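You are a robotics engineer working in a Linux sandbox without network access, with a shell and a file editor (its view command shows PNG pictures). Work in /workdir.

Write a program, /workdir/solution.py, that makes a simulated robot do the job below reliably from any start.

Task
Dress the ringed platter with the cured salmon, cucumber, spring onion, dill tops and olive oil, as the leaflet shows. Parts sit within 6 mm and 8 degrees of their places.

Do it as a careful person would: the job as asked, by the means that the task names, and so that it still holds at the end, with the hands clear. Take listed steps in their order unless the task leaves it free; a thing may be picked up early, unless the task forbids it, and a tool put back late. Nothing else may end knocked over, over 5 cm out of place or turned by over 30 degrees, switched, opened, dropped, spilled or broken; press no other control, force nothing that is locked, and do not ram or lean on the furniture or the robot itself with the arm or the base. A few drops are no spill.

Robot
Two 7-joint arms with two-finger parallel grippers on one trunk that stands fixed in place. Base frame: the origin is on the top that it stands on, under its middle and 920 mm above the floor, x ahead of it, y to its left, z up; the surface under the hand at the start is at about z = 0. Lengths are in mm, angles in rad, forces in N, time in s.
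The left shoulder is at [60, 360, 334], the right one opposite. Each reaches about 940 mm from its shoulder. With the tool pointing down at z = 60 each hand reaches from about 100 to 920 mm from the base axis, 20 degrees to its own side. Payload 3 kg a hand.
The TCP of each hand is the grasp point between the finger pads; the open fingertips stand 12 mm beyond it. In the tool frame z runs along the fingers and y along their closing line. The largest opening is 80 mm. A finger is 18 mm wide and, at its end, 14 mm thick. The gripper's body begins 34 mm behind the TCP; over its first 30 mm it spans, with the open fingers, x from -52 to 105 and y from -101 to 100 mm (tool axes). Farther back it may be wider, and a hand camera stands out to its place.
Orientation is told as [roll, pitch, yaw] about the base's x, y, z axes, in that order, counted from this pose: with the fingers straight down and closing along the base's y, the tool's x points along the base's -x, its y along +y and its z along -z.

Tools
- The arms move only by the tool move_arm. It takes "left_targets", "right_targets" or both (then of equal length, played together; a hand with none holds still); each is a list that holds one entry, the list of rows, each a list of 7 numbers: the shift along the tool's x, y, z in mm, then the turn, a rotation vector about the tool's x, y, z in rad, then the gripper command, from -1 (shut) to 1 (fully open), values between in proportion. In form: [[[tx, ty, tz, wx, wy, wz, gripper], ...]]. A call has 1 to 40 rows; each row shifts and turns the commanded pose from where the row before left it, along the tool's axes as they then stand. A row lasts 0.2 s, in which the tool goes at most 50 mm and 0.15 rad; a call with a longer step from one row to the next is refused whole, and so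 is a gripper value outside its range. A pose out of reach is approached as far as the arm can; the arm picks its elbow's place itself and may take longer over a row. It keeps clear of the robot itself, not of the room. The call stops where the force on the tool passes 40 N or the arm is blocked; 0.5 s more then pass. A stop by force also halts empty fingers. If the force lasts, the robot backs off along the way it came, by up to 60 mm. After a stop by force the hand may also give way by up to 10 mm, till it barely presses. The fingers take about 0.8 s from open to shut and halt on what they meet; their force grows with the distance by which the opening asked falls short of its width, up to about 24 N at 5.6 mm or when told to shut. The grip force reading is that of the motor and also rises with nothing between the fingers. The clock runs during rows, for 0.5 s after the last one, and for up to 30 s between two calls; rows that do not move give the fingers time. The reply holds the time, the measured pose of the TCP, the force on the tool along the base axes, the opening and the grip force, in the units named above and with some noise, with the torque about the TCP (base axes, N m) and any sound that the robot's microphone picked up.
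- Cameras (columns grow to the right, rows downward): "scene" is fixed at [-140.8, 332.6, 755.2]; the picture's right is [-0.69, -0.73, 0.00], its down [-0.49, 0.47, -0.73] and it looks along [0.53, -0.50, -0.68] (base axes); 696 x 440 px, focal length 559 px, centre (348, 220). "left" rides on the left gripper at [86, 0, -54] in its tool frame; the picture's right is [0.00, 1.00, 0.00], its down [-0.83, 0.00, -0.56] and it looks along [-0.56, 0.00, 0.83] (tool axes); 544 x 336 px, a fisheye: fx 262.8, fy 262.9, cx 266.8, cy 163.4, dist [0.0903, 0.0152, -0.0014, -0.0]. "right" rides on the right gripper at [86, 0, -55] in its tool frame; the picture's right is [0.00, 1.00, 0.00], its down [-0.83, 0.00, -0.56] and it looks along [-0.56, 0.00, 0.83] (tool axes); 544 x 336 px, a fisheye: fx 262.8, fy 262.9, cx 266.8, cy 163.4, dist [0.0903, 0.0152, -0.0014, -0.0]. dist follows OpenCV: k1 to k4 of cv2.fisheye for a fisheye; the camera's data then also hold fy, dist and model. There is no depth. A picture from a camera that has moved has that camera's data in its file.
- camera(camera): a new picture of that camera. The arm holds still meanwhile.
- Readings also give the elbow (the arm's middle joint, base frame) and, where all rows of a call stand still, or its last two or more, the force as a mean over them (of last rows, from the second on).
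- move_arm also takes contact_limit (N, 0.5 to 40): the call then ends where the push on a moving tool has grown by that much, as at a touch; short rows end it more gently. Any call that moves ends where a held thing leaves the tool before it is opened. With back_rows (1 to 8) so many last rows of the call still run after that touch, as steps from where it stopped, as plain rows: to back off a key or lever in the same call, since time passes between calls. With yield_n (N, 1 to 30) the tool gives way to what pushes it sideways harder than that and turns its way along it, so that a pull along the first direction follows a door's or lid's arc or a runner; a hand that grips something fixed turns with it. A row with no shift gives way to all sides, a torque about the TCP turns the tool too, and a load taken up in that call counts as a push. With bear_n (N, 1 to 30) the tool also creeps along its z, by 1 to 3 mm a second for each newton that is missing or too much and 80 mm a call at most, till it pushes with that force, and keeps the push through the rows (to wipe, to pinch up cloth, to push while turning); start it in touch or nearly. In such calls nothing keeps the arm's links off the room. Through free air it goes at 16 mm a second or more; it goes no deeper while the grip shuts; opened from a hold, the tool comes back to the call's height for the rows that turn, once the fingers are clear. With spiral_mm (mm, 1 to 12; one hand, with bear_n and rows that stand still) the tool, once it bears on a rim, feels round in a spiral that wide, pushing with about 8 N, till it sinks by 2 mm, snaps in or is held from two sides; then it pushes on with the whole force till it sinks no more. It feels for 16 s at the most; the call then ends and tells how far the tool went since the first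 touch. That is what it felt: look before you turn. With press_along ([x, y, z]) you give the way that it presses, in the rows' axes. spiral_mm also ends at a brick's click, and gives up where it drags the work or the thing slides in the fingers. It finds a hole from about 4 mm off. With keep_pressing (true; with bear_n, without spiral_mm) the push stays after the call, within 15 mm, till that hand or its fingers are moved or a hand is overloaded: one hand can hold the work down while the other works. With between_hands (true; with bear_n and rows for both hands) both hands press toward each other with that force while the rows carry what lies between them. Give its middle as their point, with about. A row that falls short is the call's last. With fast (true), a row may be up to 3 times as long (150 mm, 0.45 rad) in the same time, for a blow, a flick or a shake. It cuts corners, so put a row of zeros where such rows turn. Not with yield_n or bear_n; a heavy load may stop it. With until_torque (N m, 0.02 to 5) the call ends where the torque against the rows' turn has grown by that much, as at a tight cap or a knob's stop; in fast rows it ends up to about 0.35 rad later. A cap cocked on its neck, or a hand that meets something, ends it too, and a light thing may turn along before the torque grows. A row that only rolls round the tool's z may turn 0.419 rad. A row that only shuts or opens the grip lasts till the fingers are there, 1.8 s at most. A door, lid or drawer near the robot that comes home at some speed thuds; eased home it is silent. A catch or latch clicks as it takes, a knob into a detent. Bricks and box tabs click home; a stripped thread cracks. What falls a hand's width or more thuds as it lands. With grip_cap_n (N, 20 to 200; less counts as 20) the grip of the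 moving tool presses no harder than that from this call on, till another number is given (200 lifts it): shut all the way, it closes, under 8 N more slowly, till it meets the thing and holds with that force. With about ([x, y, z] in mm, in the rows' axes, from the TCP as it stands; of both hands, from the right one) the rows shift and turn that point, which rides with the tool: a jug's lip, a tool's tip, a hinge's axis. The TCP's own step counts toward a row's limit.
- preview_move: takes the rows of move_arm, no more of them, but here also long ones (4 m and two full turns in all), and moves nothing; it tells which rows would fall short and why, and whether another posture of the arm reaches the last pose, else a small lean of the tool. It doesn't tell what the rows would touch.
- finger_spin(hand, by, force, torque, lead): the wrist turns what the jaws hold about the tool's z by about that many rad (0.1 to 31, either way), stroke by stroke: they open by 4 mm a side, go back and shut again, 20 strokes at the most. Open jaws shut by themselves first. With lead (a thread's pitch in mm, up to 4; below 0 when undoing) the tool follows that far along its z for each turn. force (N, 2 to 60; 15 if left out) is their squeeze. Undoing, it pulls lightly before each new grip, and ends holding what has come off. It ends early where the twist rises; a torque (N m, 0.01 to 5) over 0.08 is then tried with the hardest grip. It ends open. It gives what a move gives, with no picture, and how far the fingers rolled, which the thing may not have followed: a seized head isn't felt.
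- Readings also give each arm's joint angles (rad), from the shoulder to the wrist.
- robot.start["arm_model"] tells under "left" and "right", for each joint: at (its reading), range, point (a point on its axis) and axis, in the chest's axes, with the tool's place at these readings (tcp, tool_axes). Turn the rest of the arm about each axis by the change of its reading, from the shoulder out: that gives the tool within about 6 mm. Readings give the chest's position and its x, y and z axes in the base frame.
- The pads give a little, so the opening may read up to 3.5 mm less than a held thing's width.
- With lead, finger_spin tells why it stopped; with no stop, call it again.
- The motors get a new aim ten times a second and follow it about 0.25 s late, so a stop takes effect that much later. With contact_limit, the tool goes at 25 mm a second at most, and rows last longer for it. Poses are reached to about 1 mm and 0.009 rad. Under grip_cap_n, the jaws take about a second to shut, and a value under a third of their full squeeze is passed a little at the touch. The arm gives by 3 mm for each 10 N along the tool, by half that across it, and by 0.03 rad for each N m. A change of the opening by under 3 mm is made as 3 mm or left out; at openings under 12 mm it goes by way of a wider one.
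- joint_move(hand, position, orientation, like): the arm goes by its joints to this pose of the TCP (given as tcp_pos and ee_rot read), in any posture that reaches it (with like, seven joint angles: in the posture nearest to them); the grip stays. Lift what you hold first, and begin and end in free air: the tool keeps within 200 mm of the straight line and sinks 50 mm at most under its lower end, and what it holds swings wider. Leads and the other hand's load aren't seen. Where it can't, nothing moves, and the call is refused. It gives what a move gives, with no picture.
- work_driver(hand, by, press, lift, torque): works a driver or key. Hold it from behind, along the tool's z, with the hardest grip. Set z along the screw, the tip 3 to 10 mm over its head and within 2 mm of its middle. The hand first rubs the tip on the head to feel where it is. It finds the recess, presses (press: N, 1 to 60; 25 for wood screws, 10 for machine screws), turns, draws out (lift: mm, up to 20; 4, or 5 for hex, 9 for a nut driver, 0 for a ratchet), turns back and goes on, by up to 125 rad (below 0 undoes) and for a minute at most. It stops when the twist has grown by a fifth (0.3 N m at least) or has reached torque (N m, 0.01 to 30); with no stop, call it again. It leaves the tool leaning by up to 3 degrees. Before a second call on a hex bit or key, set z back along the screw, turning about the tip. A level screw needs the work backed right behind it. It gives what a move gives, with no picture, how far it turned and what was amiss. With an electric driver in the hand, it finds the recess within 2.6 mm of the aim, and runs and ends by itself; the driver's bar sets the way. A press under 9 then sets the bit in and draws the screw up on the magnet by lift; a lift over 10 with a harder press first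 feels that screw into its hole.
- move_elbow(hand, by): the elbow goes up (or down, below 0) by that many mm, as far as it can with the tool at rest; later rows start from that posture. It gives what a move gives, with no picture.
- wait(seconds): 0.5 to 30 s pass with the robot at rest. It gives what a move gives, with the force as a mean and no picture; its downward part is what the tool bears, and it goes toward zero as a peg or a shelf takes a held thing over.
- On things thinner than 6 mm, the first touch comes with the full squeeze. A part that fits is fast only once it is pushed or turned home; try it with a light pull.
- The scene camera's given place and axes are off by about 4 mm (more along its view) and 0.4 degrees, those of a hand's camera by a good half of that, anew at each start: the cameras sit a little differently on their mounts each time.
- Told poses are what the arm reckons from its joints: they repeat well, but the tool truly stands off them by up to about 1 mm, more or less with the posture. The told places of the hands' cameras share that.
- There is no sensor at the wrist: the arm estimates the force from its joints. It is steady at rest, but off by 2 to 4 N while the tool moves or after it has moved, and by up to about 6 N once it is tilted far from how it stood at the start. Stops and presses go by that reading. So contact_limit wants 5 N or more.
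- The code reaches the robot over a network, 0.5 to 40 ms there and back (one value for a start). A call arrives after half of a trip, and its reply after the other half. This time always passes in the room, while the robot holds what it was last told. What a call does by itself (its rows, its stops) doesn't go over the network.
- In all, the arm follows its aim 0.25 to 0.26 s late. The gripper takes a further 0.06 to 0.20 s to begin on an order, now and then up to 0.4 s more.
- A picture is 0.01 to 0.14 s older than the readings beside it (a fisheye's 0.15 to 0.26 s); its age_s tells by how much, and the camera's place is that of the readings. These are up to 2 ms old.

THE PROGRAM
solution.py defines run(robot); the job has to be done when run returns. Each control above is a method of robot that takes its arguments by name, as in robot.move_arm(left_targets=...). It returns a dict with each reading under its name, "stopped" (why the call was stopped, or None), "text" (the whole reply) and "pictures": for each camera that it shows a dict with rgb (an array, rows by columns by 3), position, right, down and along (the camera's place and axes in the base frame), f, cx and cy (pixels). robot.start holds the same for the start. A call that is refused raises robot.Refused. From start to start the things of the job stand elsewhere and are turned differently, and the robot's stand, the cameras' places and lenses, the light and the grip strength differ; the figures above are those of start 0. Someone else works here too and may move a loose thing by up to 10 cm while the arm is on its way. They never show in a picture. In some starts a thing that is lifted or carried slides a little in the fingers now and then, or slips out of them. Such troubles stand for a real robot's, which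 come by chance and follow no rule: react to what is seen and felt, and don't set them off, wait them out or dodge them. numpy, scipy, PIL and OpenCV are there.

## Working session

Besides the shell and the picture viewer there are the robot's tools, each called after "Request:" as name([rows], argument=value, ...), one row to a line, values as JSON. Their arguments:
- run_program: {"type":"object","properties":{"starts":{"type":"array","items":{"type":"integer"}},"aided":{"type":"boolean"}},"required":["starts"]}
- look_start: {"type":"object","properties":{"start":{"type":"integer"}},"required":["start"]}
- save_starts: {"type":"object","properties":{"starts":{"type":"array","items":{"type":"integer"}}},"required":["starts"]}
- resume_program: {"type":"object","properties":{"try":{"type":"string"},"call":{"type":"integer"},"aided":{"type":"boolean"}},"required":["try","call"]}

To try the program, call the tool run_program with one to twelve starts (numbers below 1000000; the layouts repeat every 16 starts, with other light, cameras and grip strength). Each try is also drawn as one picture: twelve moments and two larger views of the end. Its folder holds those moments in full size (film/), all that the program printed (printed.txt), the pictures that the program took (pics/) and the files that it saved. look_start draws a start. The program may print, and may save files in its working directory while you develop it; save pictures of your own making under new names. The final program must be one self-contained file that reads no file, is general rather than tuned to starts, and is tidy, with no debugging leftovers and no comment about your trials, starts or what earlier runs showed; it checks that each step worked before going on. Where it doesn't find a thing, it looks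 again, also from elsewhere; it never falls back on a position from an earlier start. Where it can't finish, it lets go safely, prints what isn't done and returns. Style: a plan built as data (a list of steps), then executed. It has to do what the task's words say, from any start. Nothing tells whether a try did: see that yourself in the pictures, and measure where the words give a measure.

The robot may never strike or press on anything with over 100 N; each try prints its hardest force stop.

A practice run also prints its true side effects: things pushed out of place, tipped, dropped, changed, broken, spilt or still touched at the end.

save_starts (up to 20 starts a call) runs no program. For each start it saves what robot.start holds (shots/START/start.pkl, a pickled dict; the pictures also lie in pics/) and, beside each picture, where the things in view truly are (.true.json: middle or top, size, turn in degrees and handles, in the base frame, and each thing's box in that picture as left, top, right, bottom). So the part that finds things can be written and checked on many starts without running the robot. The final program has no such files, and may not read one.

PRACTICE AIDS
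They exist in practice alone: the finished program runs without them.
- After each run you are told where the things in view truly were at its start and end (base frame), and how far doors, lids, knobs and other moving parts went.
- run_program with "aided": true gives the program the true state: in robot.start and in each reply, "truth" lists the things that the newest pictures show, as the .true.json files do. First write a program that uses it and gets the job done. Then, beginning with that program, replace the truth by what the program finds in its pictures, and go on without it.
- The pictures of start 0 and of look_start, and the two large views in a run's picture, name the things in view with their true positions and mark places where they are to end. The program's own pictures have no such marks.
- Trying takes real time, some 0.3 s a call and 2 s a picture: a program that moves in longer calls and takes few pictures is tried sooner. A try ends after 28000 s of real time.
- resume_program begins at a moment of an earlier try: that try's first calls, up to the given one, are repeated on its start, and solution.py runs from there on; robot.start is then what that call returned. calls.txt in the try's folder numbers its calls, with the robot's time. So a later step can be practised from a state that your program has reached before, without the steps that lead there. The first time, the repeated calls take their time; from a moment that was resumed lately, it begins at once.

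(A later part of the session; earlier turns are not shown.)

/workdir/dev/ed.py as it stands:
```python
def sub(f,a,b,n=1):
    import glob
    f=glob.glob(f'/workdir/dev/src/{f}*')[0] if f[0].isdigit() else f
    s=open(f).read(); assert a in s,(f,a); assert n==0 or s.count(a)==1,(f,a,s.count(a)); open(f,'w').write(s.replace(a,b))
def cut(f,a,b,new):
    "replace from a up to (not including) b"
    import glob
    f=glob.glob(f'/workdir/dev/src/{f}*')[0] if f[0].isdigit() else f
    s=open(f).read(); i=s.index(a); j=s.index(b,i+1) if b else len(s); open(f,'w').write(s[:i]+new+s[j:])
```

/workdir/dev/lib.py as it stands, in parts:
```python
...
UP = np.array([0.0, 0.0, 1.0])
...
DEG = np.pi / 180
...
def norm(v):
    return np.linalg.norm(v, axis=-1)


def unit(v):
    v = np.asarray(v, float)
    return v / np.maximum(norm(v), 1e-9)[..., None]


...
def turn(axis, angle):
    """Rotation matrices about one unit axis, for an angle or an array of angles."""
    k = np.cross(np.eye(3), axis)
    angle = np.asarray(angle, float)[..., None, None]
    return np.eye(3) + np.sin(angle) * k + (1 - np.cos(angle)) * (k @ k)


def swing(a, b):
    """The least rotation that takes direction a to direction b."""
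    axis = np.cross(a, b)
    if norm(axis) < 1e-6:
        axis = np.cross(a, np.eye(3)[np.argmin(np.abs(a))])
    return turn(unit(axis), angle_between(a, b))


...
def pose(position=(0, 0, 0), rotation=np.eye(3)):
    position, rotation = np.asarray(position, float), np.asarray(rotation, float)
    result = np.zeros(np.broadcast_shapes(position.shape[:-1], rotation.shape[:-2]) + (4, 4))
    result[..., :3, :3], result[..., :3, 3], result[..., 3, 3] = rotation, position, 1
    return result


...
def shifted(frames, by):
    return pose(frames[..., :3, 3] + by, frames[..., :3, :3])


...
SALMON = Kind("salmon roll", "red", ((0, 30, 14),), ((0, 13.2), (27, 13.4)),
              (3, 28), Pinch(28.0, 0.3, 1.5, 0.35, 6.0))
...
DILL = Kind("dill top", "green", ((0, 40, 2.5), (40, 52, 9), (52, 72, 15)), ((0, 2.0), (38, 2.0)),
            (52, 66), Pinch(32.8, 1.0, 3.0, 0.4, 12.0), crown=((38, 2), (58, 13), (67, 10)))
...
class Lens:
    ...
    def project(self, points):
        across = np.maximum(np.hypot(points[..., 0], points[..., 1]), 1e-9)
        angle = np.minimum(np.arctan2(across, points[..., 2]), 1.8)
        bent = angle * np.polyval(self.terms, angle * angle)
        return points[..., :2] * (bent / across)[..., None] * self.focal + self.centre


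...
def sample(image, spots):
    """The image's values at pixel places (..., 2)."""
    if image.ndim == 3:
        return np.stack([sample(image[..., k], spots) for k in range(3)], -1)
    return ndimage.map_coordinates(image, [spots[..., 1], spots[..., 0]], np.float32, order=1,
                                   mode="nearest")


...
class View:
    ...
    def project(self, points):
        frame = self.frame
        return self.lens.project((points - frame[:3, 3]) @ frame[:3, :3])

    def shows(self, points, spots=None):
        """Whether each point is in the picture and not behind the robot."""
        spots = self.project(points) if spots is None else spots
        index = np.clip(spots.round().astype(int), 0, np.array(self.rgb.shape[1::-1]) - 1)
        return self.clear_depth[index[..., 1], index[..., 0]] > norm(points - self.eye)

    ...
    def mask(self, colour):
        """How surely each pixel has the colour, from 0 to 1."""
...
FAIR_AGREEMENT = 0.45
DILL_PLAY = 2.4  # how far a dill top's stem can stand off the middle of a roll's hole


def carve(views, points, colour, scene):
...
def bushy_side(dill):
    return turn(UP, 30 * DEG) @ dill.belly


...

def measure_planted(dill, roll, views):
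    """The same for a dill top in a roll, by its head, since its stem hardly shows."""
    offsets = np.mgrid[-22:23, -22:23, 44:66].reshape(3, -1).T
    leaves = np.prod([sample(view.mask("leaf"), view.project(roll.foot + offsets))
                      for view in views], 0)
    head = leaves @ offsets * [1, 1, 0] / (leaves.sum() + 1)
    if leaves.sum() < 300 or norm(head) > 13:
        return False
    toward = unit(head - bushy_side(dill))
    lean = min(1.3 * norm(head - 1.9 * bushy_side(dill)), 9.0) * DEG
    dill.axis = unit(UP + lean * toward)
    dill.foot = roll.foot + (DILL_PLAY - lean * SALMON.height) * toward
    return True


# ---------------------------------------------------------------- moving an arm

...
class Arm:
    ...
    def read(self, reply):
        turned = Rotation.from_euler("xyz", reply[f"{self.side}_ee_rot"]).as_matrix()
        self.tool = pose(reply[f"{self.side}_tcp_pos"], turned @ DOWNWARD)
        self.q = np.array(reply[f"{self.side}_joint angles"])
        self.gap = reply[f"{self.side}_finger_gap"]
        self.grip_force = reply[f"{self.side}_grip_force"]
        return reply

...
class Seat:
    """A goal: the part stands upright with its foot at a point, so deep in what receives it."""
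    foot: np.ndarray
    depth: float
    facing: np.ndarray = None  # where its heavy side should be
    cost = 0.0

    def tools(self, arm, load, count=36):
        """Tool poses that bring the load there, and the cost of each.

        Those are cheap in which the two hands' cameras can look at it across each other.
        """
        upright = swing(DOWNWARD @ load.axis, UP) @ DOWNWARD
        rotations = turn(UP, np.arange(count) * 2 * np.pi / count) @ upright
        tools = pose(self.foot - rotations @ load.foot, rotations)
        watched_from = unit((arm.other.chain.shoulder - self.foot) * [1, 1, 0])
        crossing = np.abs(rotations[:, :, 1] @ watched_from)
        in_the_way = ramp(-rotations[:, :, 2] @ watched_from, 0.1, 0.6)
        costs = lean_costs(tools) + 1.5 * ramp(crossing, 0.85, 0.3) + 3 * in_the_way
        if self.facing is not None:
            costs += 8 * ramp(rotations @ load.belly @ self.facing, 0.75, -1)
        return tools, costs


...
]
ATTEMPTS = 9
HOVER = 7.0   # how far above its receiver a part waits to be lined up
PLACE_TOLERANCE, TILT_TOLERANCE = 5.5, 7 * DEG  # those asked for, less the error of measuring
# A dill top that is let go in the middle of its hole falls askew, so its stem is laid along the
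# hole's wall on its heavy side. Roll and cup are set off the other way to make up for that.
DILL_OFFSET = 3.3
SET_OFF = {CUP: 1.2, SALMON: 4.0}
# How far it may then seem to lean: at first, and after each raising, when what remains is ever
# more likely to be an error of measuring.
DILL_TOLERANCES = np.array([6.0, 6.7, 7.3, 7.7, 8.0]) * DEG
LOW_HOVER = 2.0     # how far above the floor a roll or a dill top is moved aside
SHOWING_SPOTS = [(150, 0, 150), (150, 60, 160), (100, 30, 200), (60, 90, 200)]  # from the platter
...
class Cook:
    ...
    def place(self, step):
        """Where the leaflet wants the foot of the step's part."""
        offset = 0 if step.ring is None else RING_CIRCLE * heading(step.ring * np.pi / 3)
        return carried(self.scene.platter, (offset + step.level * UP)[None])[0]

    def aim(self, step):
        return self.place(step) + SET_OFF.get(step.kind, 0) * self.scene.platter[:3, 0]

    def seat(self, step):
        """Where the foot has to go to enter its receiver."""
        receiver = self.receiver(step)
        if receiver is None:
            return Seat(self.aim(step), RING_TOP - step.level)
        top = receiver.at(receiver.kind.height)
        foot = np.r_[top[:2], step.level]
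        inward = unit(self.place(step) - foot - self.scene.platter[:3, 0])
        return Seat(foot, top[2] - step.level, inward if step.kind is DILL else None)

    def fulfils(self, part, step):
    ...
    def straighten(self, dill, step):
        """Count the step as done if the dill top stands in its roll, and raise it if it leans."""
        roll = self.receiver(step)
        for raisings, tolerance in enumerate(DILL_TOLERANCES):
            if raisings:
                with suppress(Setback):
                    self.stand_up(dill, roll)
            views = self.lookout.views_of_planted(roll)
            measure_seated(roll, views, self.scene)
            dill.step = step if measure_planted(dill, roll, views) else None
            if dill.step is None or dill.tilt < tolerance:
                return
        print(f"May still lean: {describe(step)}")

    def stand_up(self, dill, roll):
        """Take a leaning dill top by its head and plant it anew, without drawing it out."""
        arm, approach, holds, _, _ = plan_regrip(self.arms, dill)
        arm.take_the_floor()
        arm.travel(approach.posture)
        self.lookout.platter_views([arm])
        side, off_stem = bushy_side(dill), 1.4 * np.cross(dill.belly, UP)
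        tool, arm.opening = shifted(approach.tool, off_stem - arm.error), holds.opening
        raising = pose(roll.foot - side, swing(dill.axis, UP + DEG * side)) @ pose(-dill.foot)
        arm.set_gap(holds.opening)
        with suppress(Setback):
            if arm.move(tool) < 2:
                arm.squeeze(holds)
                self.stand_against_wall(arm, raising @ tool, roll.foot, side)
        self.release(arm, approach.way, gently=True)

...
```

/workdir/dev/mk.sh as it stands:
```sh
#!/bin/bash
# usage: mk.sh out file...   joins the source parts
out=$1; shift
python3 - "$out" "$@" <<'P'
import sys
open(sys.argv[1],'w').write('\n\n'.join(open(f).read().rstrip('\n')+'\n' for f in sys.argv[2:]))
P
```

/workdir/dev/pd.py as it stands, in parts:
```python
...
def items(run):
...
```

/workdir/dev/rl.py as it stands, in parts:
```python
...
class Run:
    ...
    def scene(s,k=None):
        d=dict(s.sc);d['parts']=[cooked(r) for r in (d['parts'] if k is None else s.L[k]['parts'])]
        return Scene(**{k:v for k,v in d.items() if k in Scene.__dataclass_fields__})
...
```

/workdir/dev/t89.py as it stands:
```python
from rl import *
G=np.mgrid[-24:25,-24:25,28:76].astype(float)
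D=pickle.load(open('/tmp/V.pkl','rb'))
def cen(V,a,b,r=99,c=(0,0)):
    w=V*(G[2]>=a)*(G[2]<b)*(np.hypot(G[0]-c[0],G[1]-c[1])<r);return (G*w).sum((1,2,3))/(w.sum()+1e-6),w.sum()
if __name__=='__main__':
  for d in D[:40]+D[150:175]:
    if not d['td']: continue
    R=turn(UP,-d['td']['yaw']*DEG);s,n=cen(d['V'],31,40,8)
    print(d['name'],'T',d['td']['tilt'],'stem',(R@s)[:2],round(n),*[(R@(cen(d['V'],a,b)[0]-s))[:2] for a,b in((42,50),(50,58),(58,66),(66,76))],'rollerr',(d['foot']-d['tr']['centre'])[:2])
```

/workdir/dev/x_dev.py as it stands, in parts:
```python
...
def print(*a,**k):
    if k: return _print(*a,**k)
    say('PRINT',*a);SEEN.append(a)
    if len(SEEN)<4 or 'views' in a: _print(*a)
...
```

```bash
cd /workdir/dev; python3 - <<'E'
import glob,re,collections
n=0;C=collections.Counter()
for f in sorted(glob.glob('/workdir/runs/0[56]*/dev.txt')):
    if f.split('/')[-2]<'055': continue
    L=open(f).read().split('\n');w=None
    for i,l in enumerate(L):
        if ' before d' in l: w=re.sub(r' +',' ',l.split('before')[1])
        if w and ' after d' in l:
            T=int(re.search(r'after d T(\d+)',l)[1]);C[T]+=1
            if T>=7: print(f.split('/')[-2],w[:30],'|',re.sub(r' +',' ',l.split('after')[1]))
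            w=None
print(sorted(C.items()))
E
```

```text
055_start140  d T5 [ 3.3 -3. ] z54 s T0 [-2 |  d T8 [ 3.8 -2.2] z54 s T0 [-2. -2.3] z33
055_start141  d T4 [ 0.7 -3. ] z55 s T0 [-3 |  d T8 [ 2.5 -2. ] z53 s T0 [-3.4 -1.9] z33
055_start146  d T7 [-2.6 -3.5] z54 s T0 [-2 |  d T8 [-2.2 -2.2] z54 s T0 [-2.2 -2.2] z33
055_start146  d T32 [-11.8 -4.4] z54 s T0 [ |  d T64 [-16.8 -4.1] z45 s T0 [-1.3 -2.8] z33
055_start147  d T2 [ 1.1 -2.2] z54 s T0 [-2 |  d T8 [-1.6 -1.4] z54 s T0 [-2.1 -0.6] z33
055_start149  d T2 [ 2.5 -2.2] z54 s T0 [-0 |  d T9 [-1.6 -1.9] z54 s T0 [-0.8 -0.8] z33
055_start150  d T2 [ 1.1 -0.5] z55 s T0 [-1 |  d T8 [-1.9 -2.5] z54 s T0 [-1.9 -0.5] z33
055_start151  d T4 [ 1.9 -3.5] z53 s T0 [-3 |  d T8 [ 3.3 -3.9] z53 s T0 [-3.1 -2.9] z33
055_start151  d T4 [5.3 3.3] z53 s T0 [0.3  |  d T7 [5.5 0.5] z53 s T0 [0.3 3.6] z33
055_start151  d T34 [-9. -4.3] z60 s T0 [-0 |  d T68 [-12.6 -3.8] z47 s T0 [-0. -1.4] z33
057_start154  d T6 [ 3.4 -2. ] z54 s T0 [-0 |  d T8 [ 3.4 -2. ] z54 s T0 [-0.7 -3.8] z33
058_start163  d T4 [ 2. -1.7] z55 s T0 [-2. |  d T7 [ 3.4 -1.9] z53 s T0 [-2.3 -1.3] z33
058_start164  d T1 [2.7 2. ] z54 s T0 [-1.7 |  d T8 [-1.4 2.5] z54 s T0 [-1.7 1.6] z33
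058_start164  d T1 [ 2.8 -2. ] z54 s T0 [-2 |  d T7 [0.8 1.1] z54 s T0 [-2.2 -0.9] z33
058_start165  d T2 [5.5 1.2] z54 s T1 [0.5  |  d T7 [0.2 1.2] z54 s T0 [0.5 2.1] z33
058_start165  d T6 [ 4.8 -1.1] z54 s T0 [-1 |  d T7 [ 4.8 -1.1] z53 s T0 [-1. -0.8] z33
058_start170  d T2 [ 3.3 -1.4] z54 s T0 [-0 |  d T7 [-0.3 -1.1] z54 s T0 [-0.3 -1.1] z33
058_start171  d T2 [1.6 3.4] z54 s T0 [-2.9 |  d T8 [-2.4 4.6] z54 s T0 [-2.9 3.7] z33
058_start174  d T3 [ 2. -1.4] z54 s T0 [-1. |  d T9 [-0.9 -1.9] z54 s T0 [-1.1 -0.9] z33
059_start175  d T4 [-0.4 -4. ] z54 s T0 [-2 |  d T9 [-1.3 -6.7] z54 m12.1 s T0 [-2.7 -1.8] z33
059_start175  d T7 [-2.8 -4.4] z54 s T0 [-3 |  d T9 [-2.8 -4.4] z54 m10.3 s T0 [-3.8 -1.4] z33
059_start175  d T5 [-0.8 0.4] z54 s T0 [-1. |  d T9 [-0.2 -1.8] z54 m3.1 s T0 [-1. -2.5] z33
059_start176  d T5 [-0.9 -2. ] z54 s T0 [-2 |  d T8 [-2.9 -2. ] z54 m9.6 s T0 [-2.9 1. ] z33
059_start176  d T5 [ 0.1 -0.1] z54 s T0 [-1 |  d T9 [-2.1 -0.8] z54 m9.4 s T0 [-1.7 1.2] z33
059_start177  d T6 [ 1. -0.4] z54 s T0 [-0. |  d T9 [-0.3 -0.8] z54 m6.8 s T0 [-0.2 1.4] z33
059_start177  d T7 [0.1 3.2] z54 s T0 [0.1  |  d T9 [-0.9 3.3] z54 m5.1 s T0 [0.1 2.2] z33
059_start178  d T5 [-0.2 0.6] z54 s T0 [-2. |  d T9 [-2.4 -0.1] z54 m9.6 s T0 [-2. 1.9] z33
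059_start178  d T6 [-0.5 -3.6] z54 s T0 [-1 |  d T7 [-1.1 -4.4] z54 m7.4 s T0 [-0.9 -2.2] z33
059_start178  d T7 [ 5.8 -0. ] z54 s T0 [ 1 |  d T9 [5.5 0.9] z54 m0.8 s T0 [ 1.8 -0.7] z33
059_start179  d T4 [-1.7 0.6] z54 s T0 [-2. |  d T7 [-2.9 -0.2] z54 m6.4 s T0 [-2.5 1.7] z33
059_start179  d T6 [-1.1 -6.7] z54 s T0 [-2 |  d T7 [-1.8 -6. ] z54 m9.0 s T0 [-2.1 -3.2] z33
059_start179  d T1 [5.3 1.4] z54 s T0 [ 1.2 |  d T8 [1.3 3.4] z54 m6.8 s T0 [ 1.2 -0.5] z33
059_start180  d T7 [-1.1 -0.4] z54 s T0 [-1 |  d T9 [-2.1 -0.2] z54 m10.7 s T0 [-1.8 1.8] z33
059_start180  d T7 [-3.1 -1.7] z54 s T0 [-3 |  d T9 [-3.1 -1.7] z54 m10.0 s T0 [-3. 0.3] z33
059_start180  d T6 [ 4.2 -1.9] z54 s T0 [-2 |  d T9 [ 5. -1.3] z53 m3.1 s T0 [-2. -0.1] z33
059_start180  d T6 [-2.1 -4.4] z54 s T0 [-3 |  d T8 [-3.1 -4.4] z54 m10.8 s T0 [-3.1 -2.4] z33
059_start181  d T2 [5.5 2.4] z53 s T0 [1. 2 |  d T8 [6.4 2.8] z54 m1.7 s T0 [0.6 3.5] z33
059_start181  d T7 [-2. -1.1] z54 s T0 [-3. |  d T9 [-3. -2.1] z54 m7.8 s T0 [-3. 0.9] z33
059_start182  d T6 [-1.1 -3.1] z54 s T0 [-3 |  d T9 [-3.1 -3. ] z54 m9.1 s T0 [-3.1 -0. ] z33
059_start182  d T5 [-0.7 -3.1] z54 s T0 [-2 |  d T9 [-1.8 -3.9] z54 m10.5 s T0 [-2.3 -0.8] z33
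059_start182  d T1 [ 4.5 -2. ] z54 s T0 [-0 |  d T8 [1.8 1. ] z54 m6.8 s T0 [-0.2 -0.1] z33
059_start182  d T6 [-1.2 -5.2] z54 s T0 [-3 |  d T9 [-3.2 -5.6] z54 m9.6 s T0 [-3.7 -2.6] z33
059_start184  d T4 [-2. 0.3] z54 s T0 [-3.6 |  d T9 [-4.1 -0.3] z54 m10.9 s T0 [-3.8 1.6] z33
059_start184  d T6 [-0.6 -1. ] z54 s T0 [-1 |  d T7 [-1.4 -0.5] z54 m8.3 s T0 [-1.3 1.7] z33
059_start185  d T5 [-2.5 -3.5] z54 s T0 [-1 |  d T8 [-4.6 -4.1] z54 m9.0 s T0 [-1.5 1.4] z33
059_start185  d T1 [-0.2 1.3] z54 s T0 [ 1. |  d T9 [-4.3 2. ] z53 m8.8 s T0 [ 1.2 -0.4] z33
059_start185  d T2 [-2.1 4.9] z55 s T0 [-1. |  d T9 [-7. 4.] z53 m8.2 s T0 [-1.5 2. ] z33
059_start185  d T8 [-0.6 6. ] z54 s T0 [-1. |  d T8 [-0.6 6. ] z54 m1.8 s T0 [-1.9 3.1] z33
059_start185  d T6 [-0.8 0. ] z54 s T0 [-1. |  d T9 [-1.8 0. ] z54 m7.7 s T0 [-1.8 2. ] z33
059_start185  d T8 [-4.5 2.2] z54 s T0 [-0. |  d T9 [-3.9 4.9] z54 m6.2 s T0 [0.6 5.3] z33
059_start186  d T1 [1.1 4.2] z53 s T0 [1.2  |  d T9 [-3.2 4. ] z53 m8.0 s T0 [1.2 1.4] z33
059_start186  d T1 [-0.8 3.9] z54 s T0 [-1. |  d T7 [-5.9 3.7] z54 m6.9 s T0 [-1.1 0.8] z33
059_start186  d T6 [-4.4 -1.5] z53 s T0 [-0 |  d T9 [-5.5 -2.3] z53 m9.1 s T0 [-0.7 1.9] z33
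059_start186  d T2 [-1.8 -1.9] z53 s T0 [ 1 |  d T7 [-3.7 -3.1] z53 m7.5 s T0 [ 1.1 -0.6] z33
059_start186  d T1 [-1.4 2.5] z54 s T0 [0.4 |  d T9 [-2.8 -1.7] z53 m10.4 s T0 [0.4 3.8] z33
059_start186  d T9 [-7.4 -3. ] z53 s T0 [-2 |  d T9 [-7.4 -3. ] z53 m9.5 s T0 [-2. -0.2] z33
059_start186  d T7 [-1.2 -2.6] z54 s T0 [-2 |  d T9 [-1.8 -3.9] z54 m8.8 s T0 [-2.2 0.2] z33
059_start186  d T3 [ 4.8 -1.4] z54 s T0 [2. |  d T9 [ 1.8 -2.4] z54 m9.5 s T0 [2.2 0.4] z33
059_start186  d T4 [2.3 2. ] z53 s T0 [0.2  |  d T9 [-0.6 0.8] z54 m4.6 s T0 [0.2 1.4] z33
059_start187  d T6 [-0.6 0.5] z54 s T0 [-1. |  d T9 [-2. 0.1] z54 m8.5 s T0 [-1.8 2.4] z33
059_start187  d T1 [2.9 0.8] z52 s T0 [ 0.3 |  d T9 [ 3.4 -0.1] z54 m0.4 s T0 [ 0.8 -1.6] z33
059_start187  d T5 [-1.7 0.3] z54 s T0 [-3. |  d T7 [-2.7 0.5] z54 m8.9 s T0 [-3.3 2.7] z33
059_start187  d T6 [-5.6 0.7] z54 s T0 [-2. |  d T9 [-7.1 -0.6] z54 m6.9 s T0 [-2.2 -1.7] z33
059_start187  d T7 [3.1 2.9] z54 s T0 [2.4  |  d T8 [3.8 2.2] z54 m4.3 s T0 [2.4 0.8] z33
059_start187  d T2 [-1.1 8.9] z55 s T0 [0.1 |  d T8 [-5.7 6.8] z54 m7.4 s T0 [0.1 4.8] z33
060_start189  d T5 [-0.8 -3.1] z54 s T0 [-2 |  d T8 [-3. -3.3] z54 m13.9 s T0 [-2.6 -1.9] z33 True
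060_start189  d T4 [-1.5 -1.2] z54 s T0 [-3 |  d T7 [-3.6 -1.8] z54 m12.2 s T0 [-3.3 0.2] z33 True
060_start189  d T5 [ 0.7 -3.1] z54 s T0 [-0 |  d T9 [-0.7 -3.4] z54 m10.9 s T0 [-0.5 -1.2] z33 True
060_start190  d T4 [ 1.8 -4.9] z55 s T0 [-0 |  d T8 [-0. -3.6] z54 m7.4 s T0 [-0.2 -1.4] z33 True
060_start190  d T6 [-1. -1.1] z54 s T0 [-2. |  d T9 [-3.2 -1.7] z54 m14.1 s T0 [-2.7 1.3] z33 True
060_start190  d T4 [-0.5 -1.2] z54 s T0 [-3 |  d T8 [-2.1 -2.8] z54 m14.1 s T0 [-3. 0.1] z33 True
060_start191  d T6 [ 2.2 -6.1] z55 s T0 [ 0 |  d T9 [ 0.3 -4.9] z54 m12.4 s T0 [ 0.7 -3.5] z33 True
060_start191  d T6 [-0.3 -0.5] z54 s T0 [-1 |  d T8 [-1.6 -1. ] z54 m12.3 s T0 [-1.5 2.1] z33 True
060_start191  d T7 [-1.5 -3.6] z54 s T0 [-2 |  d T9 [-2.7 -2.8] z54 m12.3 s T0 [-2. -0.6] z33 True
060_start193  d T5 [ 1.6 -5.5] z55 s T0 [-0 |  d T8 [ 0.2 -5.1] z54 m10.3 s T0 [-0.3 -2. ] z33 True
060_start193  d T6 [-2.3 -0.6] z54 s T0 [-3 |  d T7 [-3.3 -0.6] z54 m11.1 s T0 [-3.2 1.4] z33 True
060_start195  d T3 [-0.7 -3.1] z54 s T0 [-3 |  d T8 [-3.8 -3.6] z54 m11.2 s T0 [-3. -0.9] z33 True
060_start195  d T6 [-0.8 0.9] z54 s T0 [-2. |  d T9 [-3.4 -0.2] z54 m13.5 s T0 [-2.3 2.6] z33 True
060_start195  d T6 [-2.9 -1.7] z54 s T0 [-3 |  d T9 [-3.9 -1.8] z54 m16.1 s T0 [-3.2 0.3] z33 True
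060_start196  d T6 [ 1.1 -1.7] z54 s T0 [-0 |  d T9 [-0.1 -2.5] z54 m11.8 s T0 [-0.5 0.7] z33 True
060_start196  d T8 [-2.7 -4.4] z54 s T0 [-2 |  d T9 [-2.7 -4.4] z54 m11.7 s T0 [-2.8 -1.3] z33 True
060_start197  d T7 [-1. 1.2] z54 s T0 [-1.6 |  d T9 [-2. 1.3] z54 m13.0 s T0 [-1.6 3.3] z33 True
060_start197  d T5 [-1.8 -2.1] z54 s T0 [-2 |  d T7 [-2.8 -2.3] z54 m12.3 s T0 [-2.2 -0.2] z33 True
060_start198  d T3 [ 2.9 -3.4] z54 s T0 [-1 |  d T9 [-0.9 -2. ] z54 m12.1 s T0 [-1.5 -0.7] z33 True
060_start198  d T4 [-1.4 -1. ] z54 s T0 [-4 |  d T9 [-4.6 -1.2] z54 m17.5 s T0 [-4.1 0.7] z33 True
060_start198  d T7 [ 0.4 -4.4] z54 s T0 [ 0 |  d T8 [-0.4 -3.7] z54 m9.8 s T0 [ 0.1 -1.6] z33 True
060_start200  d T5 [ 1.8 -5.3] z55 s T0 [-0 |  d T9 [-0.1 -4.1] z54 m14.0 s T0 [-0.2 -1.8] z33 True
060_start200  d T6 [-3. 1.] z54 s T0 [-3.3  |  d T8 [-3.5 0.2] z54 m12.3 s T0 [-3.3 2.4] z33 True
060_start200  d T6 [-1.2 -2.9] z54 s T0 [-1 |  d T9 [-2.1 -3.3] z54 m13.8 s T0 [-1.9 -1. ] z33 True
060_start202  d T6 [-2.8 -2.5] z54 s T0 [-3 |  d T9 [-3.8 -2.5] z54 m13.2 s T0 [-3.8 -0.5] z33 True
060_start202  d T7 [-1.4 -2.6] z54 s T0 [-1 |  d T9 [-2.3 -3.7] z54 m17.1 s T0 [-1.8 -0.6] z33 True
061_start205  d T2 [ 3.6 -0.5] z54 s T0 [ 0 |  d T7 [ 5.9 -0.7] z54 m6.5 s T0 [ 0. -0.7] z33 True dir -43 spin [0]
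061_start209  d T2 [ 3. -2.7] z54 s T0 [-1. |  d T7 [3.2 0.8] z54 m6.5 s T0 [-1.6 -0.8] z33 True dir 36 spin [-1]
062_start207  d T2 [ 0.7 -3.6] z54 s T0 [-2 |  d T7 [-2.9 -3.1] z54 m16.3 s T0 [-2.2 -2.4] z33 True dir 168 spin [-2]
062_start214  d T1 [ 2.9 -2.3] z54 s T0 [-2 |  d T8 [ 3.8 -4.4] z53 m17.2 s T0 [-2.1 -2. ] z33 True dir -80 spin [0]
063_start207  d T1 [ 3.9 -0.4] z54 s T0 [-0 |  d T8 [0.5 1.9] z54 m7.3 s T0 [-0.8 1.3] z33 dir 88 spin [-1]
[(1, 28), (2, 42), (3, 29), (4, 26), (5, 17), (6, 25), (7, 19), (8, 28), (9, 47), (64, 1), (68, 1)]
```

```bash
cd /workdir/dev; cat > t95.py <<'E'
from t89 import *
E=[d for d in D if d['td'] and d['V'].sum()>300];T=np.array([d['td']['tilt'] for d in E])
H=np.array([turn(UP,-d['td']['yaw']*DEG)@cen(d['V'],44,66,22)[0] for d in E])[:,:2];side=abs(np.arctan2(H[:,1],H[:,0]))>50*DEG
for c in ((2.4,0),(3,0),(3.5,0),(4,0),(4.5,0)):
    m=norm(H-c);print(c,'side bad',np.sort(m[(T>=8)&side])[:6],'fwd bad',np.percentile(m[(T>=8)&~side],[25,50,75]),'good',np.sort(m[T<=5])[-8:])
E
python3 t95.py; cat > e.py <<'E'
from ed import *
cut('54',"def measure_planted(",None,'''def measure_planted(dill, roll, views):
    """The same for a dill top in a roll, by its head, since its stem hardly shows.

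    It either stands along the hole's wall on its bushy side, or has fallen across the hole.
    """
    offsets = np.mgrid[-22:23, -22:23, 44:66].reshape(3, -1).T
    leaves = np.prod([sample(view.mask("leaf"), view.project(roll.foot + offsets))
                      for view in views], 0)
    head = leaves @ offsets * [1, 1, 0] / (leaves.sum() + 1)
    if leaves.sum() < 300 or norm(head) > 13:
        return False
    wall = DILL_PLAY * unit(head)
    foot = wall if norm(head - 3.5 * bushy_side(dill)) < 4.5 else -wall
    dill.foot, dill.axis = roll.foot + foot, unit(wall - foot + SALMON.height * UP)
    return True
''')
sub('54',"return turn(UP, 30 * DEG) @ dill.belly","return TO_BUSHY_SIDE @ dill.belly")
sub('54',"of a roll's hole\n","of a roll's hole\nTO_BUSHY_SIDE = turn(UP, 30 * DEG)  # from the belly of an upright dill top\n")
cut('85',"# How far it may then seem to lean","LOW_HOVER =","")
sub('85','ATTEMPTS = 9','ATTEMPTS, RAISINGS = 9, 3')
sub('85',"for raisings, tolerance in enumerate(DILL_TOLERANCES):","for raisings in range(RAISINGS + 1):")
sub('85',"dill.tilt < tolerance:","dill.tilt < TILT_TOLERANCE:")
sub('85',"""        side, off_stem = bushy_side(dill), 1.4 * np.cross(dill.belly, UP)
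        tool, arm.opening = shifted(approach.tool, off_stem - arm.error), holds.opening
        raising = pose(roll.foot - side, swing(dill.axis, UP + DEG * side)) @ pose(-dill.foot)
""","""        tool, arm.opening = shifted(approach.tool, -arm.error), holds.opening
        raising = pose(roll.foot, swing(dill.axis, UP)) @ pose(-dill.foot)
""")
sub('85',"raising @ tool, roll.foot, side)","raising @ tool, roll.foot, bushy_side(dill))")
sub('85',"""        return self.place(step) + SET_OFF.get(step.kind, 0) * self.scene.platter[:3, 0]
""","""        away = TO_BUSHY_SIDE @ self.scene.platter[:3, 0]
        return self.place(step) + SET_OFF.get(step.kind, 0) * away
""")
sub('85',"""        inward = unit(self.place(step) - foot - self.scene.platter[:3, 0])
        return Seat(foot, top[2] - step.level, inward if step.kind is DILL else None)
""","""        belly = unit((self.place(step) - foot) @ TO_BUSHY_SIDE - self.scene.platter[:3, 0])
        return Seat(foot, top[2] - step.level, belly if step.kind is DILL else None)
""")
sub('85',"on its heavy side","on its bushy side")
sub('70',"# where its heavy side should be","# where its belly should be")
E
python3 e.py; ./mk.sh lib.py src/*.py; cat lost.py t78.py; sed -n 47,213p src/30_scene.py
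```

```text
(2.4, 0) side bad [3.2 3.6 3.9 4.3 4.3 4.5] fwd bad [4.1 4.9 5.9] good [5.  5.  5.1 5.1 5.2 5.4 5.5 6.5]
(3, 0) side bad [3.6 3.7 4.2 4.3 4.4 4.5] fwd bad [3.8 4.7 5.4] good [4.5 4.6 4.7 5.1 5.2 5.4 5.5 6.9]
(3.5, 0) side bad [3.7 4.1 4.3 4.4 4.5 4.5] fwd bad [3.5 4.4 5.1] good [4.4 4.4 4.6 5.3 5.4 5.6 5.6 7.3]
(4, 0) side bad [3.8 4.3 4.5 4.5 4.5 4.5] fwd bad [3.2 4.2 4.8] good [4.1 4.4 4.8 5.4 5.5 5.8 5.9 7.6]
(4.5, 0) side bad [4.  4.4 4.5 4.6 4.6 4.9] fwd bad [2.9 4.  4.7] good [4.1 4.5 5.1 5.5 5.7 5.9 6.3 8. ]
from rl import *
import copy,sys,time
def load():
    D=pickle.load(open('/tmp/lost.pkl','rb'))
    for d in D:
        for p in d['sc'].parts: p.kind=KINDS[p.kind.name]
        M=[t for t in d['miss'] if 'dill' in t['name']]
        d['t']=M and min(M,key=lambda t:norm(t['centre'][:2]-d['at'][:2]))
    return D
from lost import *
D=load();ims=[];labs=[]
for n in (1,8,9,15,25,33,34,38,41,42,46,49):
    d=D[n];sc=d['sc'];k=len(sc.parts);c=np.array(d['t']['centre']);t=time.time()
    find_parts(d['vs'],sc,d['at'][:2]-150,d['at'][:2]+150)
    print(n,d['t']['tilt'],[(p.kind.name[-4:],(p.middle-c).round(),round(p.tilt/DEG)) for p in sc.parts[k:]],[int(v.shows(c[None])[0]) for v in d['vs']])
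    for v in d['vs'][::2]: ims.append(crop(v,c,58,260)[0]);labs.append(str(n))
mont(ims,6,'../v/a.png',labels=labs)
@dataclass(eq=False)
class Part:
    kind: Kind
    foot: np.ndarray
    axis: np.ndarray
    belly: np.ndarray = field(default_factory=lambda: np.zeros(3))  # the way to its heavy side
    step: tuple = None       # the step of the plan that it fulfils where it is
    inspected: bool = False  # it has been looked at from close by
    failures: int = 0        # how often it could not be taken

    def at(self, height):
        return self.foot + self.axis * height

    @property
    def middle(self):
        return self.at(self.kind.height / 2)

    @property
    def tilt(self):
        return angle_between(self.axis, UP)

    @property
    def frame(self):
        return pose(self.foot, swing(UP, self.axis))

    def moved(self, frame):
        return Part(self.kind, carried(frame, self.foot[None])[0], frame[:3, :3] @ self.axis,
                    frame[:3, :3] @ self.belly)

    def balls(self):
        return beads([(self.at(a + min(r, b - a) / 2), self.at(b - min(r, b - a) / 2), r)
                      for a, b, r in self.kind.bulk])

    def distance(self, points):
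        height = (points - self.foot) @ self.axis
        across = norm(points - self.foot - height[..., None] * self.axis)
        return np.min([prism_distance(across - r, np.abs(height - (a + b) / 2) - (b - a) / 2)
                       for a, b, r in self.kind.bulk], 0)


PLATTER_RADIUS, PLATTER_RIM, PLATTER_FLOOR = 115.3, 14.0, 9.0
RING_CIRCLE, RING_RADIUS, RING_TOP = 68.0, 29.0, 12.0
BOARD_TOP, PLATE_TOP = 8.0, 28.0
RACK_SIZE, RACK_FLOOR = np.array([200.0, 44.0, 22.0]), 5.0
RACK_HOLES = np.arange(-80, 81, 32)
LEAFLET_SIZE, LEAFLET_MARGIN = np.array([135.0, 420.0, 265.0]), 6.0
WORK_WIDTH = 400.0
MAP_CORNER, MAP_CELL, MAP_SHAPE = np.array([60.0, -780.0]), 3.0, (250, 440)


def map_points(height):
    cells = MAP_CORNER + MAP_CELL * np.stack(np.indices(MAP_SHAPE), -1)
    return np.dstack([cells, np.full(MAP_SHAPE, float(height))])


def map_lookup(grid, points):
    index = np.moveaxis((points[..., :2] - MAP_CORNER) / MAP_CELL, -1, 0)
    return ndimage.map_coordinates(grid, index, order=1, mode="nearest")


@dataclass
class Scene:
    """What is known of the counter."""
    platter: np.ndarray = None   # frame under its middle, x toward the ring nearest the leaflet
    platter_radius: float = PLATTER_RADIUS
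    leaflet: np.ndarray = None   # frame at the middle of its lower edge, x toward its back
    rack: np.ndarray = None      # frame under its middle, x along it
    boards: np.ndarray = field(  # map of the signed distance from the cutting boards
        default_factory=lambda: np.full(MAP_SHAPE, 200.0))
    bare: np.ndarray = None      # map of how far the bare counter extends round each cell
    unknown: float = 270.0       # the height up to which things may stand that are not mapped yet
    cramped: bool = False        # the usual margins leave no way to take a part
    columns: list = field(default_factory=list)
    plates: list = field(default_factory=list)
    parts: list = field(default_factory=list)

    def loose_parts(self, kind=None):
        return [part for part in self.parts if part.step is None and kind in (None, part.kind)]

    def discs(self):
        return [(self.platter[:2, 3], PLATTER_RADIUS, PLATTER_RIM)] + self.plates

    def in_work_area(self, points, margin=0):
        return np.abs(points[..., 1] - self.platter[1, 3] - 40) < WORK_WIDTH - margin

    def support(self, points):
        """The height of the surface under each point."""
        height = np.where(map_lookup(self.boards, points) < 0, BOARD_TOP, 0.0)
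        on_platter = norm(points[..., :2] - self.platter[:2, 3]) < PLATTER_RADIUS
        return np.where(on_platter, PLATTER_FLOOR, height)

    def leaflet_distance(self, points):
        x, y, z = np.moveaxis(carried(inverse(self.leaflet), points), -1, 0)
        depth, width, height = LEAFLET_SIZE
        off_face = (z * depth - x * height) / np.hypot(depth, height)
        return prism_distance(np.abs(y) - width / 2, np.maximum(off_face, z - height))

    def leaflet_outline(self):
        corners = LEAFLET_SIZE * np.array([(0, -0.5, 0), (0, 0.5, 0), (1, 0.5, 1), (1, -0.5, 1)])
        sides = np.linspace(corners, np.roll(corners, -1, 0), 20, axis=1)
        return carried(self.leaflet, sides.reshape(-1, 3))

    def rack_distance(self, points):
        if self.rack is None:
            return np.full(points.shape[:-1], np.inf)
        across = rectangle_distance(carried(inverse(self.rack), points), RACK_SIZE)
        return prism_distance(across, points[..., 2] - RACK_SIZE[2])

    def column_distance(self, points):
        """Distance of each point from the columns that carry the robot's shoulders."""
        across = np.min([norm(points[..., :2] - column) for column in self.columns], 0)
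        z = points[..., 2]
        return prism_distance(across - np.interp(z, (90, 150), (72, 58)), z - 390)

    def may_hold_part(self, points):
        return self.in_work_area(points) & (self.leaflet_distance(points) > 8)

    def has_room_for(self, part):
        """Whether the part can be where it seems to be: in no other, and above the counter."""
        upper = part.at(0.75 * part.kind.height)[None]
        lowest = min(part.at(height)[2] - radius * np.sin(part.tilt)
                     for height, radius in ((0, 0), *part.kind.outline))
        return (min(lowest, upper[0, 2]) > -7
                and all(other.distance(upper)[0] > 0 for other in self.parts if other is not part))

    def hides(self, points, eye, but=()):
        """Whether a part, the rack or the platter's rings stand between each point and the eye."""
        steps = np.array([0, 2, 5, 9, 14, 20, 27, 35, 44, 54, 65, 77])
        line = points[:, None] + unit(eye - points)[:, None] * steps[:, None]
        hidden = (self.support(points) == PLATTER_FLOOR) & (points[:, 2] < RING_TOP + 1)
        for part in self.parts:
            if part not in but and (norm(points - part.middle) < 120).any():
                hidden |= (part.distance(line) < 1.5).any(1)
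        return hidden | (self.rack_distance(line) < 1).any(1)

    def green_behind(self, points, eye, but=()):
        """Whether the eye sees each point against a green part."""
        line = points[:, None] + unit(points - eye)[:, None] * np.arange(4, 200, 5)[:, None]
        backed = np.zeros(len(points), bool)
        for part in set(self.parts) - set(but):
            if part.kind.colour == "green" and (norm(points - part.middle) < 220).any():
                backed |= (part.distance(line) < 1).any(1)
        return backed

    def distance(self, points, but=()):
        """Signed distance of each point from everything known, except the parts in `but`."""
        z = points[..., 2]
        if self.leaflet is None:
            return z - self.unknown
        unseen = prism_distance(WORK_WIDTH + 150 - np.abs(points[..., 1] - self.platter[1, 3]),
                                z - 290)
        leaflet_margin, part_margin = (0, -2) if self.cramped else (LEAFLET_MARGIN, 0)
        result = np.minimum(self.leaflet_distance(points) - leaflet_margin, unseen)
        low = points[z < 190]
        height = low[:, 2]
        gaps = [height - self.unknown,
                prism_distance(map_lookup(self.boards, low), height - BOARD_TOP)]
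        gaps += [prism_distance(norm(low[:, :2] - middle) - radius, height - top)
                 for middle, radius, top in self.discs()]
        gaps = np.min(gaps + [self.rack_distance(low)], 0)
        for part in self.parts:
            if part not in but:
                x, y, _ = part.middle
                near = np.flatnonzero((np.abs(low[:, 0] - x) < 130) & (np.abs(low[:, 1] - y) < 130))
                gaps[near] = np.minimum(gaps[near], part.distance(low[near]) - part_margin)
        result[z < 190] = np.minimum(result[z < 190], gaps)
        return result
```

```bash
cd /workdir/dev; sed -i 's/norm(head - 3.5 \* bushy_side(dill)) < 4.5/norm(head - 4.2 * bushy_side(dill)) < 4.3/' src/54_detect.py; ./mk.sh lib.py src/*.py; grep -l "lost.pkl" *.py; OMP_NUM_THREADS=1 python3 t78.py; grep -A22 "== the dill top on ring 5" ../runs/064_start230/dev.txt | grep -v sweep | cut -c1-150 | head -34
```

```text
lost.py
t77.py
1 99 [] [1, 1, 1, 1]
8 104 [(' top', array([-2., -1.,  2.]), 105)] [1, 1, 1, 1]
9 78 [] [1, 1, 1, 1]
15 96 [] [1, 1, 1, 1]
25 96 [] [1, 1, 1, 1]
33 107 [(' top', array([-3., -2.,  2.]), 102)] [1, 1, 1, 1]
34 147 [] [1, 1, 0, 1]
38 77 [] [1, 1, 1, 1]
41 31 [] [1, 1, 0, 0]
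42 93 [] [1, 1, 1, 0]
46 116 [] [1, 1, 1, 1]
49 172 [] [1, 0, 1, 1]
  1707 v244 == the dill top on ring 5
  1719 v247  fit measure_seated moved [-0.4  0.8 -0. ] 0 deg a0.63 roll [ 319.5 -379.4   33.5] t0  [-0.2  0.2 -0.3] [0.  0.2 0.1]
  1732 v250 inspect  top [431.9 -50.5   9.3] t78  n 16
  1732 v250 plan right Seat cost 5.1 lean 24 axis -54 h 61 off 4 w 32.8
  1740 v251  fit grip moved [-0.5 -0.4 -0. ] 0 deg a0.97  top [431.4 -50.9   9.3] t78 
  1746 v251 move short [ 0.3 -0.8  0.1] F 0.1
  1747 v251 squeeze ask 31.8 gap 31.7 F 0.0
  1749 v251 squeeze ask 31.2 gap 31.0 F 1.2
  1751 v251 squeeze ask 30.8 gap 31.2 F 0.4
  1752 v251 squeeze ask 30.3 gap 30.7 F 1.6
  1755 v251 squeeze ask 29.9 gap 30.2 F 3.2
  1757 v251   STOP move_arm row 11 (right hand): the held thing left the tool; the commanded
  1757 v251 move short [-0.6  0.4 -0.8] F 0.6
  1771 v253  fit measure_load moved [ 1.1  1.4 -0.8] 7 deg a0.93  top [ 501.3 -318.9  185. ] t7  [-0.1  0.  -0.1] [-0.1  0.3 -0.1]
  1784 v255 move short [-0.5  0.5 -0.4] F 1.1
  1792 v258 move short [-0.7 -0.3 -0.6] F 0.1
  1794 v259 GONE  top [ 318.7 -373.9   55.1] t0 has_grip
  1794 v259   setback in lower it has slipped out of the fingers
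  1796 v260 GONE  top [ 318.7 -373.9   55.1] t0 has_grip
  1801 v260   setback in deliver it has slipped out of the fingers
  1801 v260 PRINT the dill top on ring 5: it has slipped out of the fingers
  1803 v261 GONE  top [ 325.  -376.2  109. ] t0 has_grip
  1817 v264  fit measure_seated moved [ 0.4 -1.1  0. ] 0 deg a0.62 roll [ 319.9 -380.5   33.5] t0  [ 0.  -5.9  0.9] [-0.1  0.3 -0.1]
--
  1832 v268 == the dill top on ring 5
  1840 v271  fit measure_seated moved [ 0.1  0.8 -0. ] 0 deg a0.66 roll [ 320.  -379.7   33.5] t0  [ 0.  -5.9  0.9] [-0.1  0.3 -0.1]
  1870 v281 PRINT the dill top on ring 5: no dill top is to be seen
  1870 v281 == the dill top on ring 5
  1890 v284  fit measure_seated moved [-0.6  0.5 -0. ] 0 deg a0.63 roll [ 319.5 -379.2   33.5] t0  [ 0.  -5.9  0.9] [-0.1  0.3 -0.1]
  1924 v294 PRINT the dill top on ring 5: no dill top is to be seen
  1924 v294 == the dill top on ring 5
  1942 v297  fit measure_seated moved [ 0.3 -0.1 -0. ] 0 deg a0.69 roll [ 319.7 -379.4   33.5] t0  [ 0.  -5.9  0.9] [-0.1  0.3 -0.1]
  1974 v307 PRINT the dill top on ring 5: no dill top is to be seen
  1974 v307 == the dill top on ring 5
```

View /workdir/v/a.png

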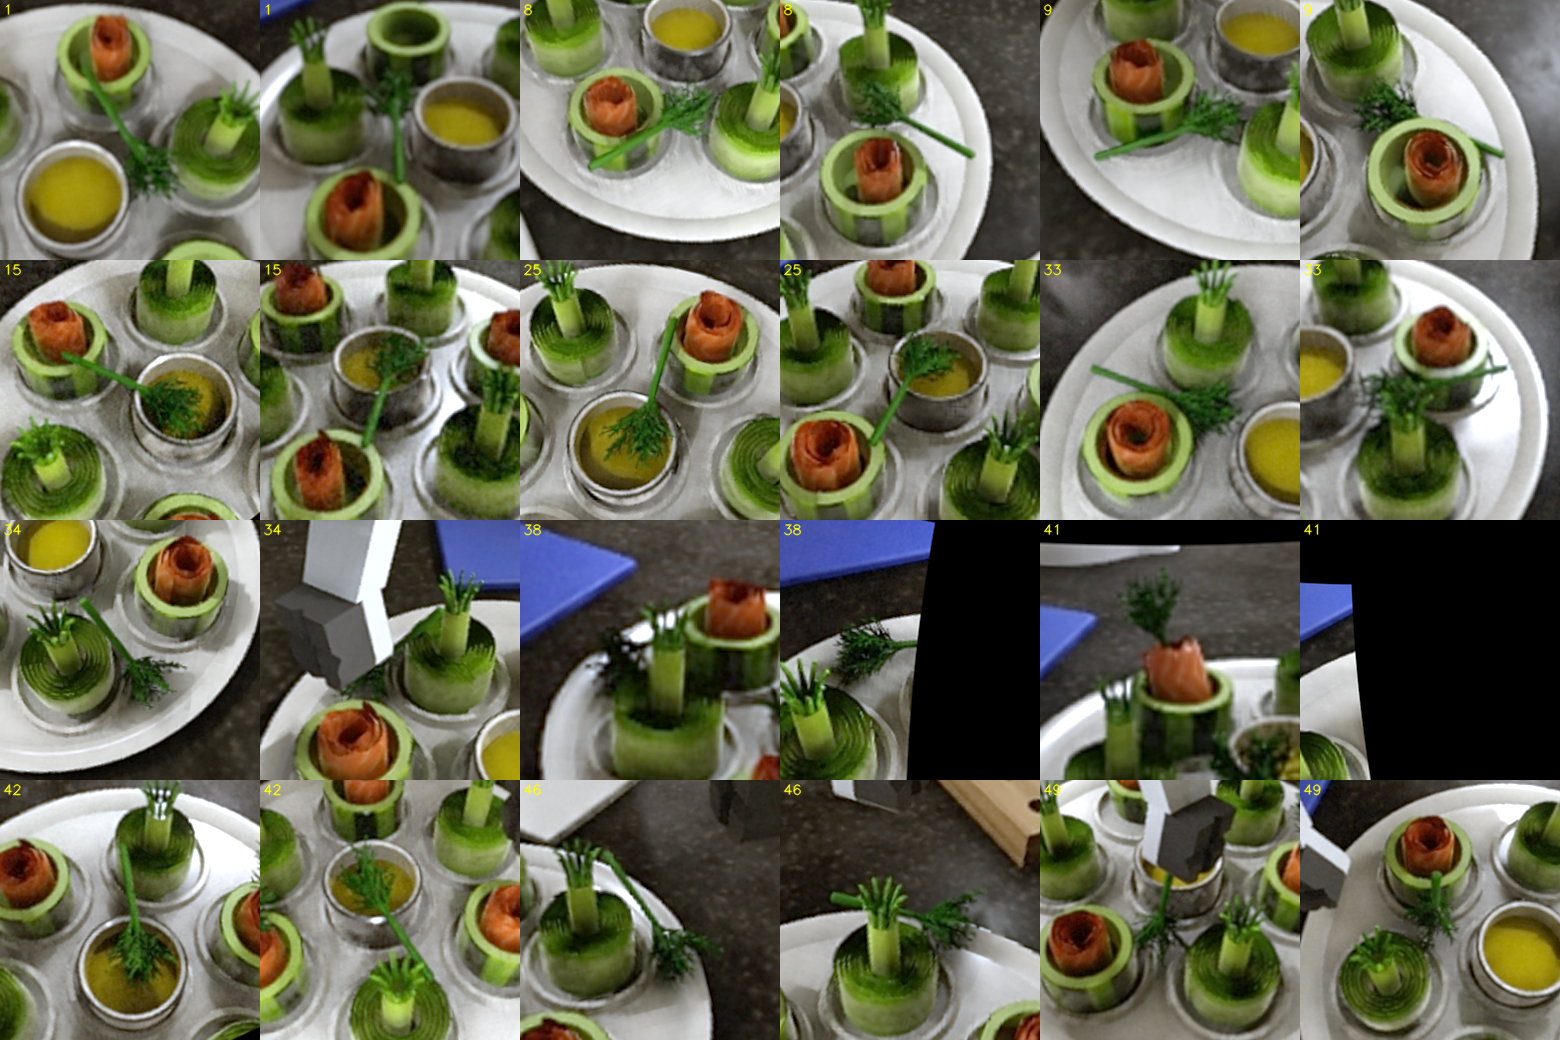

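```bash
cd /workdir/dev; sed -n 900,902p ../runs/064_start230/calls.txt | cut -c1-250; python3 - <<'E'
import glob,re,collections
ok=[];bad=[]
for f in sorted(glob.glob('/workdir/runs/0[56]*/dev.txt')):
    n=f.split('/')[-2]
    if n<'055' or n[:3]=='059': continue
    t=open(f).read()
    for b in re.split(r'== ',t):
        if not b.startswith('the dill'): continue
        m=re.search(r'plan \w+ Seat.*?(release|PRINT[^\n]*)',b,re.S)
        if not m or 'squeeze' not in m[0]: continue
        s=m[0].split('squeeze')[-1];F=re.findall(r' F (\S+)',s);fit=re.findall(r'measure_load.*?(\d+) deg (a\S+)',s)
        e=(n[:3]+n[-4:],F,'STOP'*('held thing' in s),fit,m[1][30:55])
        (ok if m[1]=='release' else bad).append(e)
print(len(ok),len(bad))
for e in bad: print(*e)
print('ok but weak')
for e in ok:
    if min(map(float,e[1]))<1.6 or e[2]: print(*e)
print(sum(len(e[1])>1 for e in ok))
E
```

```text
900 1255.3 s move_arm
901 1256.3 s move_arm
902 1257.2 s move_arm
223 12
055t145 ['2.8', '2.3', '2.3', '0.0']  [('3', 'a0.88'), ('1', 'a0.86'), ('1', 'a0.85'), ('1', 'a0.86'), ('1', 'a0.71')] it has slipped out of the
055t146 ['3.1', '3.2', '3.8']  [('3', 'a0.84'), ('2', 'a0.87'), ('2', 'a0.83'), ('0', 'a0.72')] it stopped 3 mm above its
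055t151 ['0.0']  [] the fingers found nothing
057t152 ['3.2'] STOP [] it has slipped out of the
057t167 ['2.4', '1.9']  [('1', 'a0.79')] it has slipped out of the
058t165 ['2.1', '0.9']  [('4', 'a0.73')] it has shifted in the fin
058t165 ['4.1', '4.4']  [('1', 'a0.91')] it has shifted in the fin
058t174 ['4.4']  [('2', 'a0.87')] the left hand cannot set 
058t174 ['2.2']  [('2', 'a0.86')] the left hand cannot set 
058t183 ['4.0', '3.3'] STOP [('5', 'a0.86')] the right arm stopped (ri
061t211 ['3.2', '3.4', '2.2'] STOP [('1', 'a0.91')] it has shifted in the fin
064t230 ['3.2', '0.6', '1.1', '0.1'] STOP [('7', 'a0.93')] it has slipped out of the
ok but weak
055t143 ['2.1', '2.9', '2.0', '1.4']  [('2', 'a0.90'), ('1', 'a0.85'), ('1', 'a0.84')] 
055t144 ['3.0', '1.2'] STOP [('6', 'a0.90'), ('1', 'a0.95'), ('0', 'a0.96')] 
055t146 ['2.0', '1.2']  [('4', 'a0.81'), ('5', 'a0.75'), ('3', 'a0.65')] 
055t150 ['2.5', '2.2', '2.0', '1.8', '1.2']  [('1', 'a0.87'), ('1', 'a0.89'), ('0', 'a0.90')] 
057t152 ['2.7', '2.3', '1.2'] STOP [('7', 'a0.91')] 
057t153 ['3.0', '1.1']  [('21', 'a0.91')] 
057t154 ['2.6', '2.6', '1.3', '1.6']  [('2', 'a0.93')] 
057t154 ['2.4', '1.5', '1.7', '1.9', '1.2'] STOP [('1', 'a0.86')] 
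057t155 ['2.5'] STOP [('1', 'a0.90')] 
057t157 ['3.0', '2.5', '2.1'] STOP [('2', 'a0.77')] 
057t167 ['6.8', '21.4', '20.7', '20.7'] STOP [('3', 'a0.79')] 
058t164 ['7.4', '18.3', '18.8', '17.9'] STOP [('1', 'a0.77')] 
058t165 ['2.1', '1.1', '1.0']  [('7', 'a0.79')] 
058t166 ['2.4', '2.3', '2.1', '2.0', '1.3']  [('1', 'a0.94')] 
058t166 ['7.8', '2.8'] STOP [('2', 'a0.94')] 
058t170 ['2.6', '2.8'] STOP [('2', 'a0.72')] 
058t172 ['3.3', '2.2'] STOP [('1', 'a0.78')] 
060t190 ['2.2', '1.0', '1.3']  [('7', 'a0.76')] 
060t198 ['2.7', '1.6', '1.4']  [('1', 'a0.90')] 
061t205 ['3.0', '2.1', '2.9', '3.0', '1.5']  [('1', 'a0.81')] 
062t211 ['2.8', '1.1', '0.9'] STOP [('9', 'a0.80')] 
062t213 ['2.3', '1.6', '1.4']  [('2', 'a0.81')] 
064t225 ['2.2', '1.5', '1.8']  [('3', 'a0.84')] 
064t227 ['2.5', '2.9'] STOP [('2', 'a0.79')] 
064t227 ['2.3', '2.4', '1.5', '2.0', '2.1']  [('2', 'a0.88')] 
065t206 ['2.6'] STOP [('3', 'a0.83')] 
206
```

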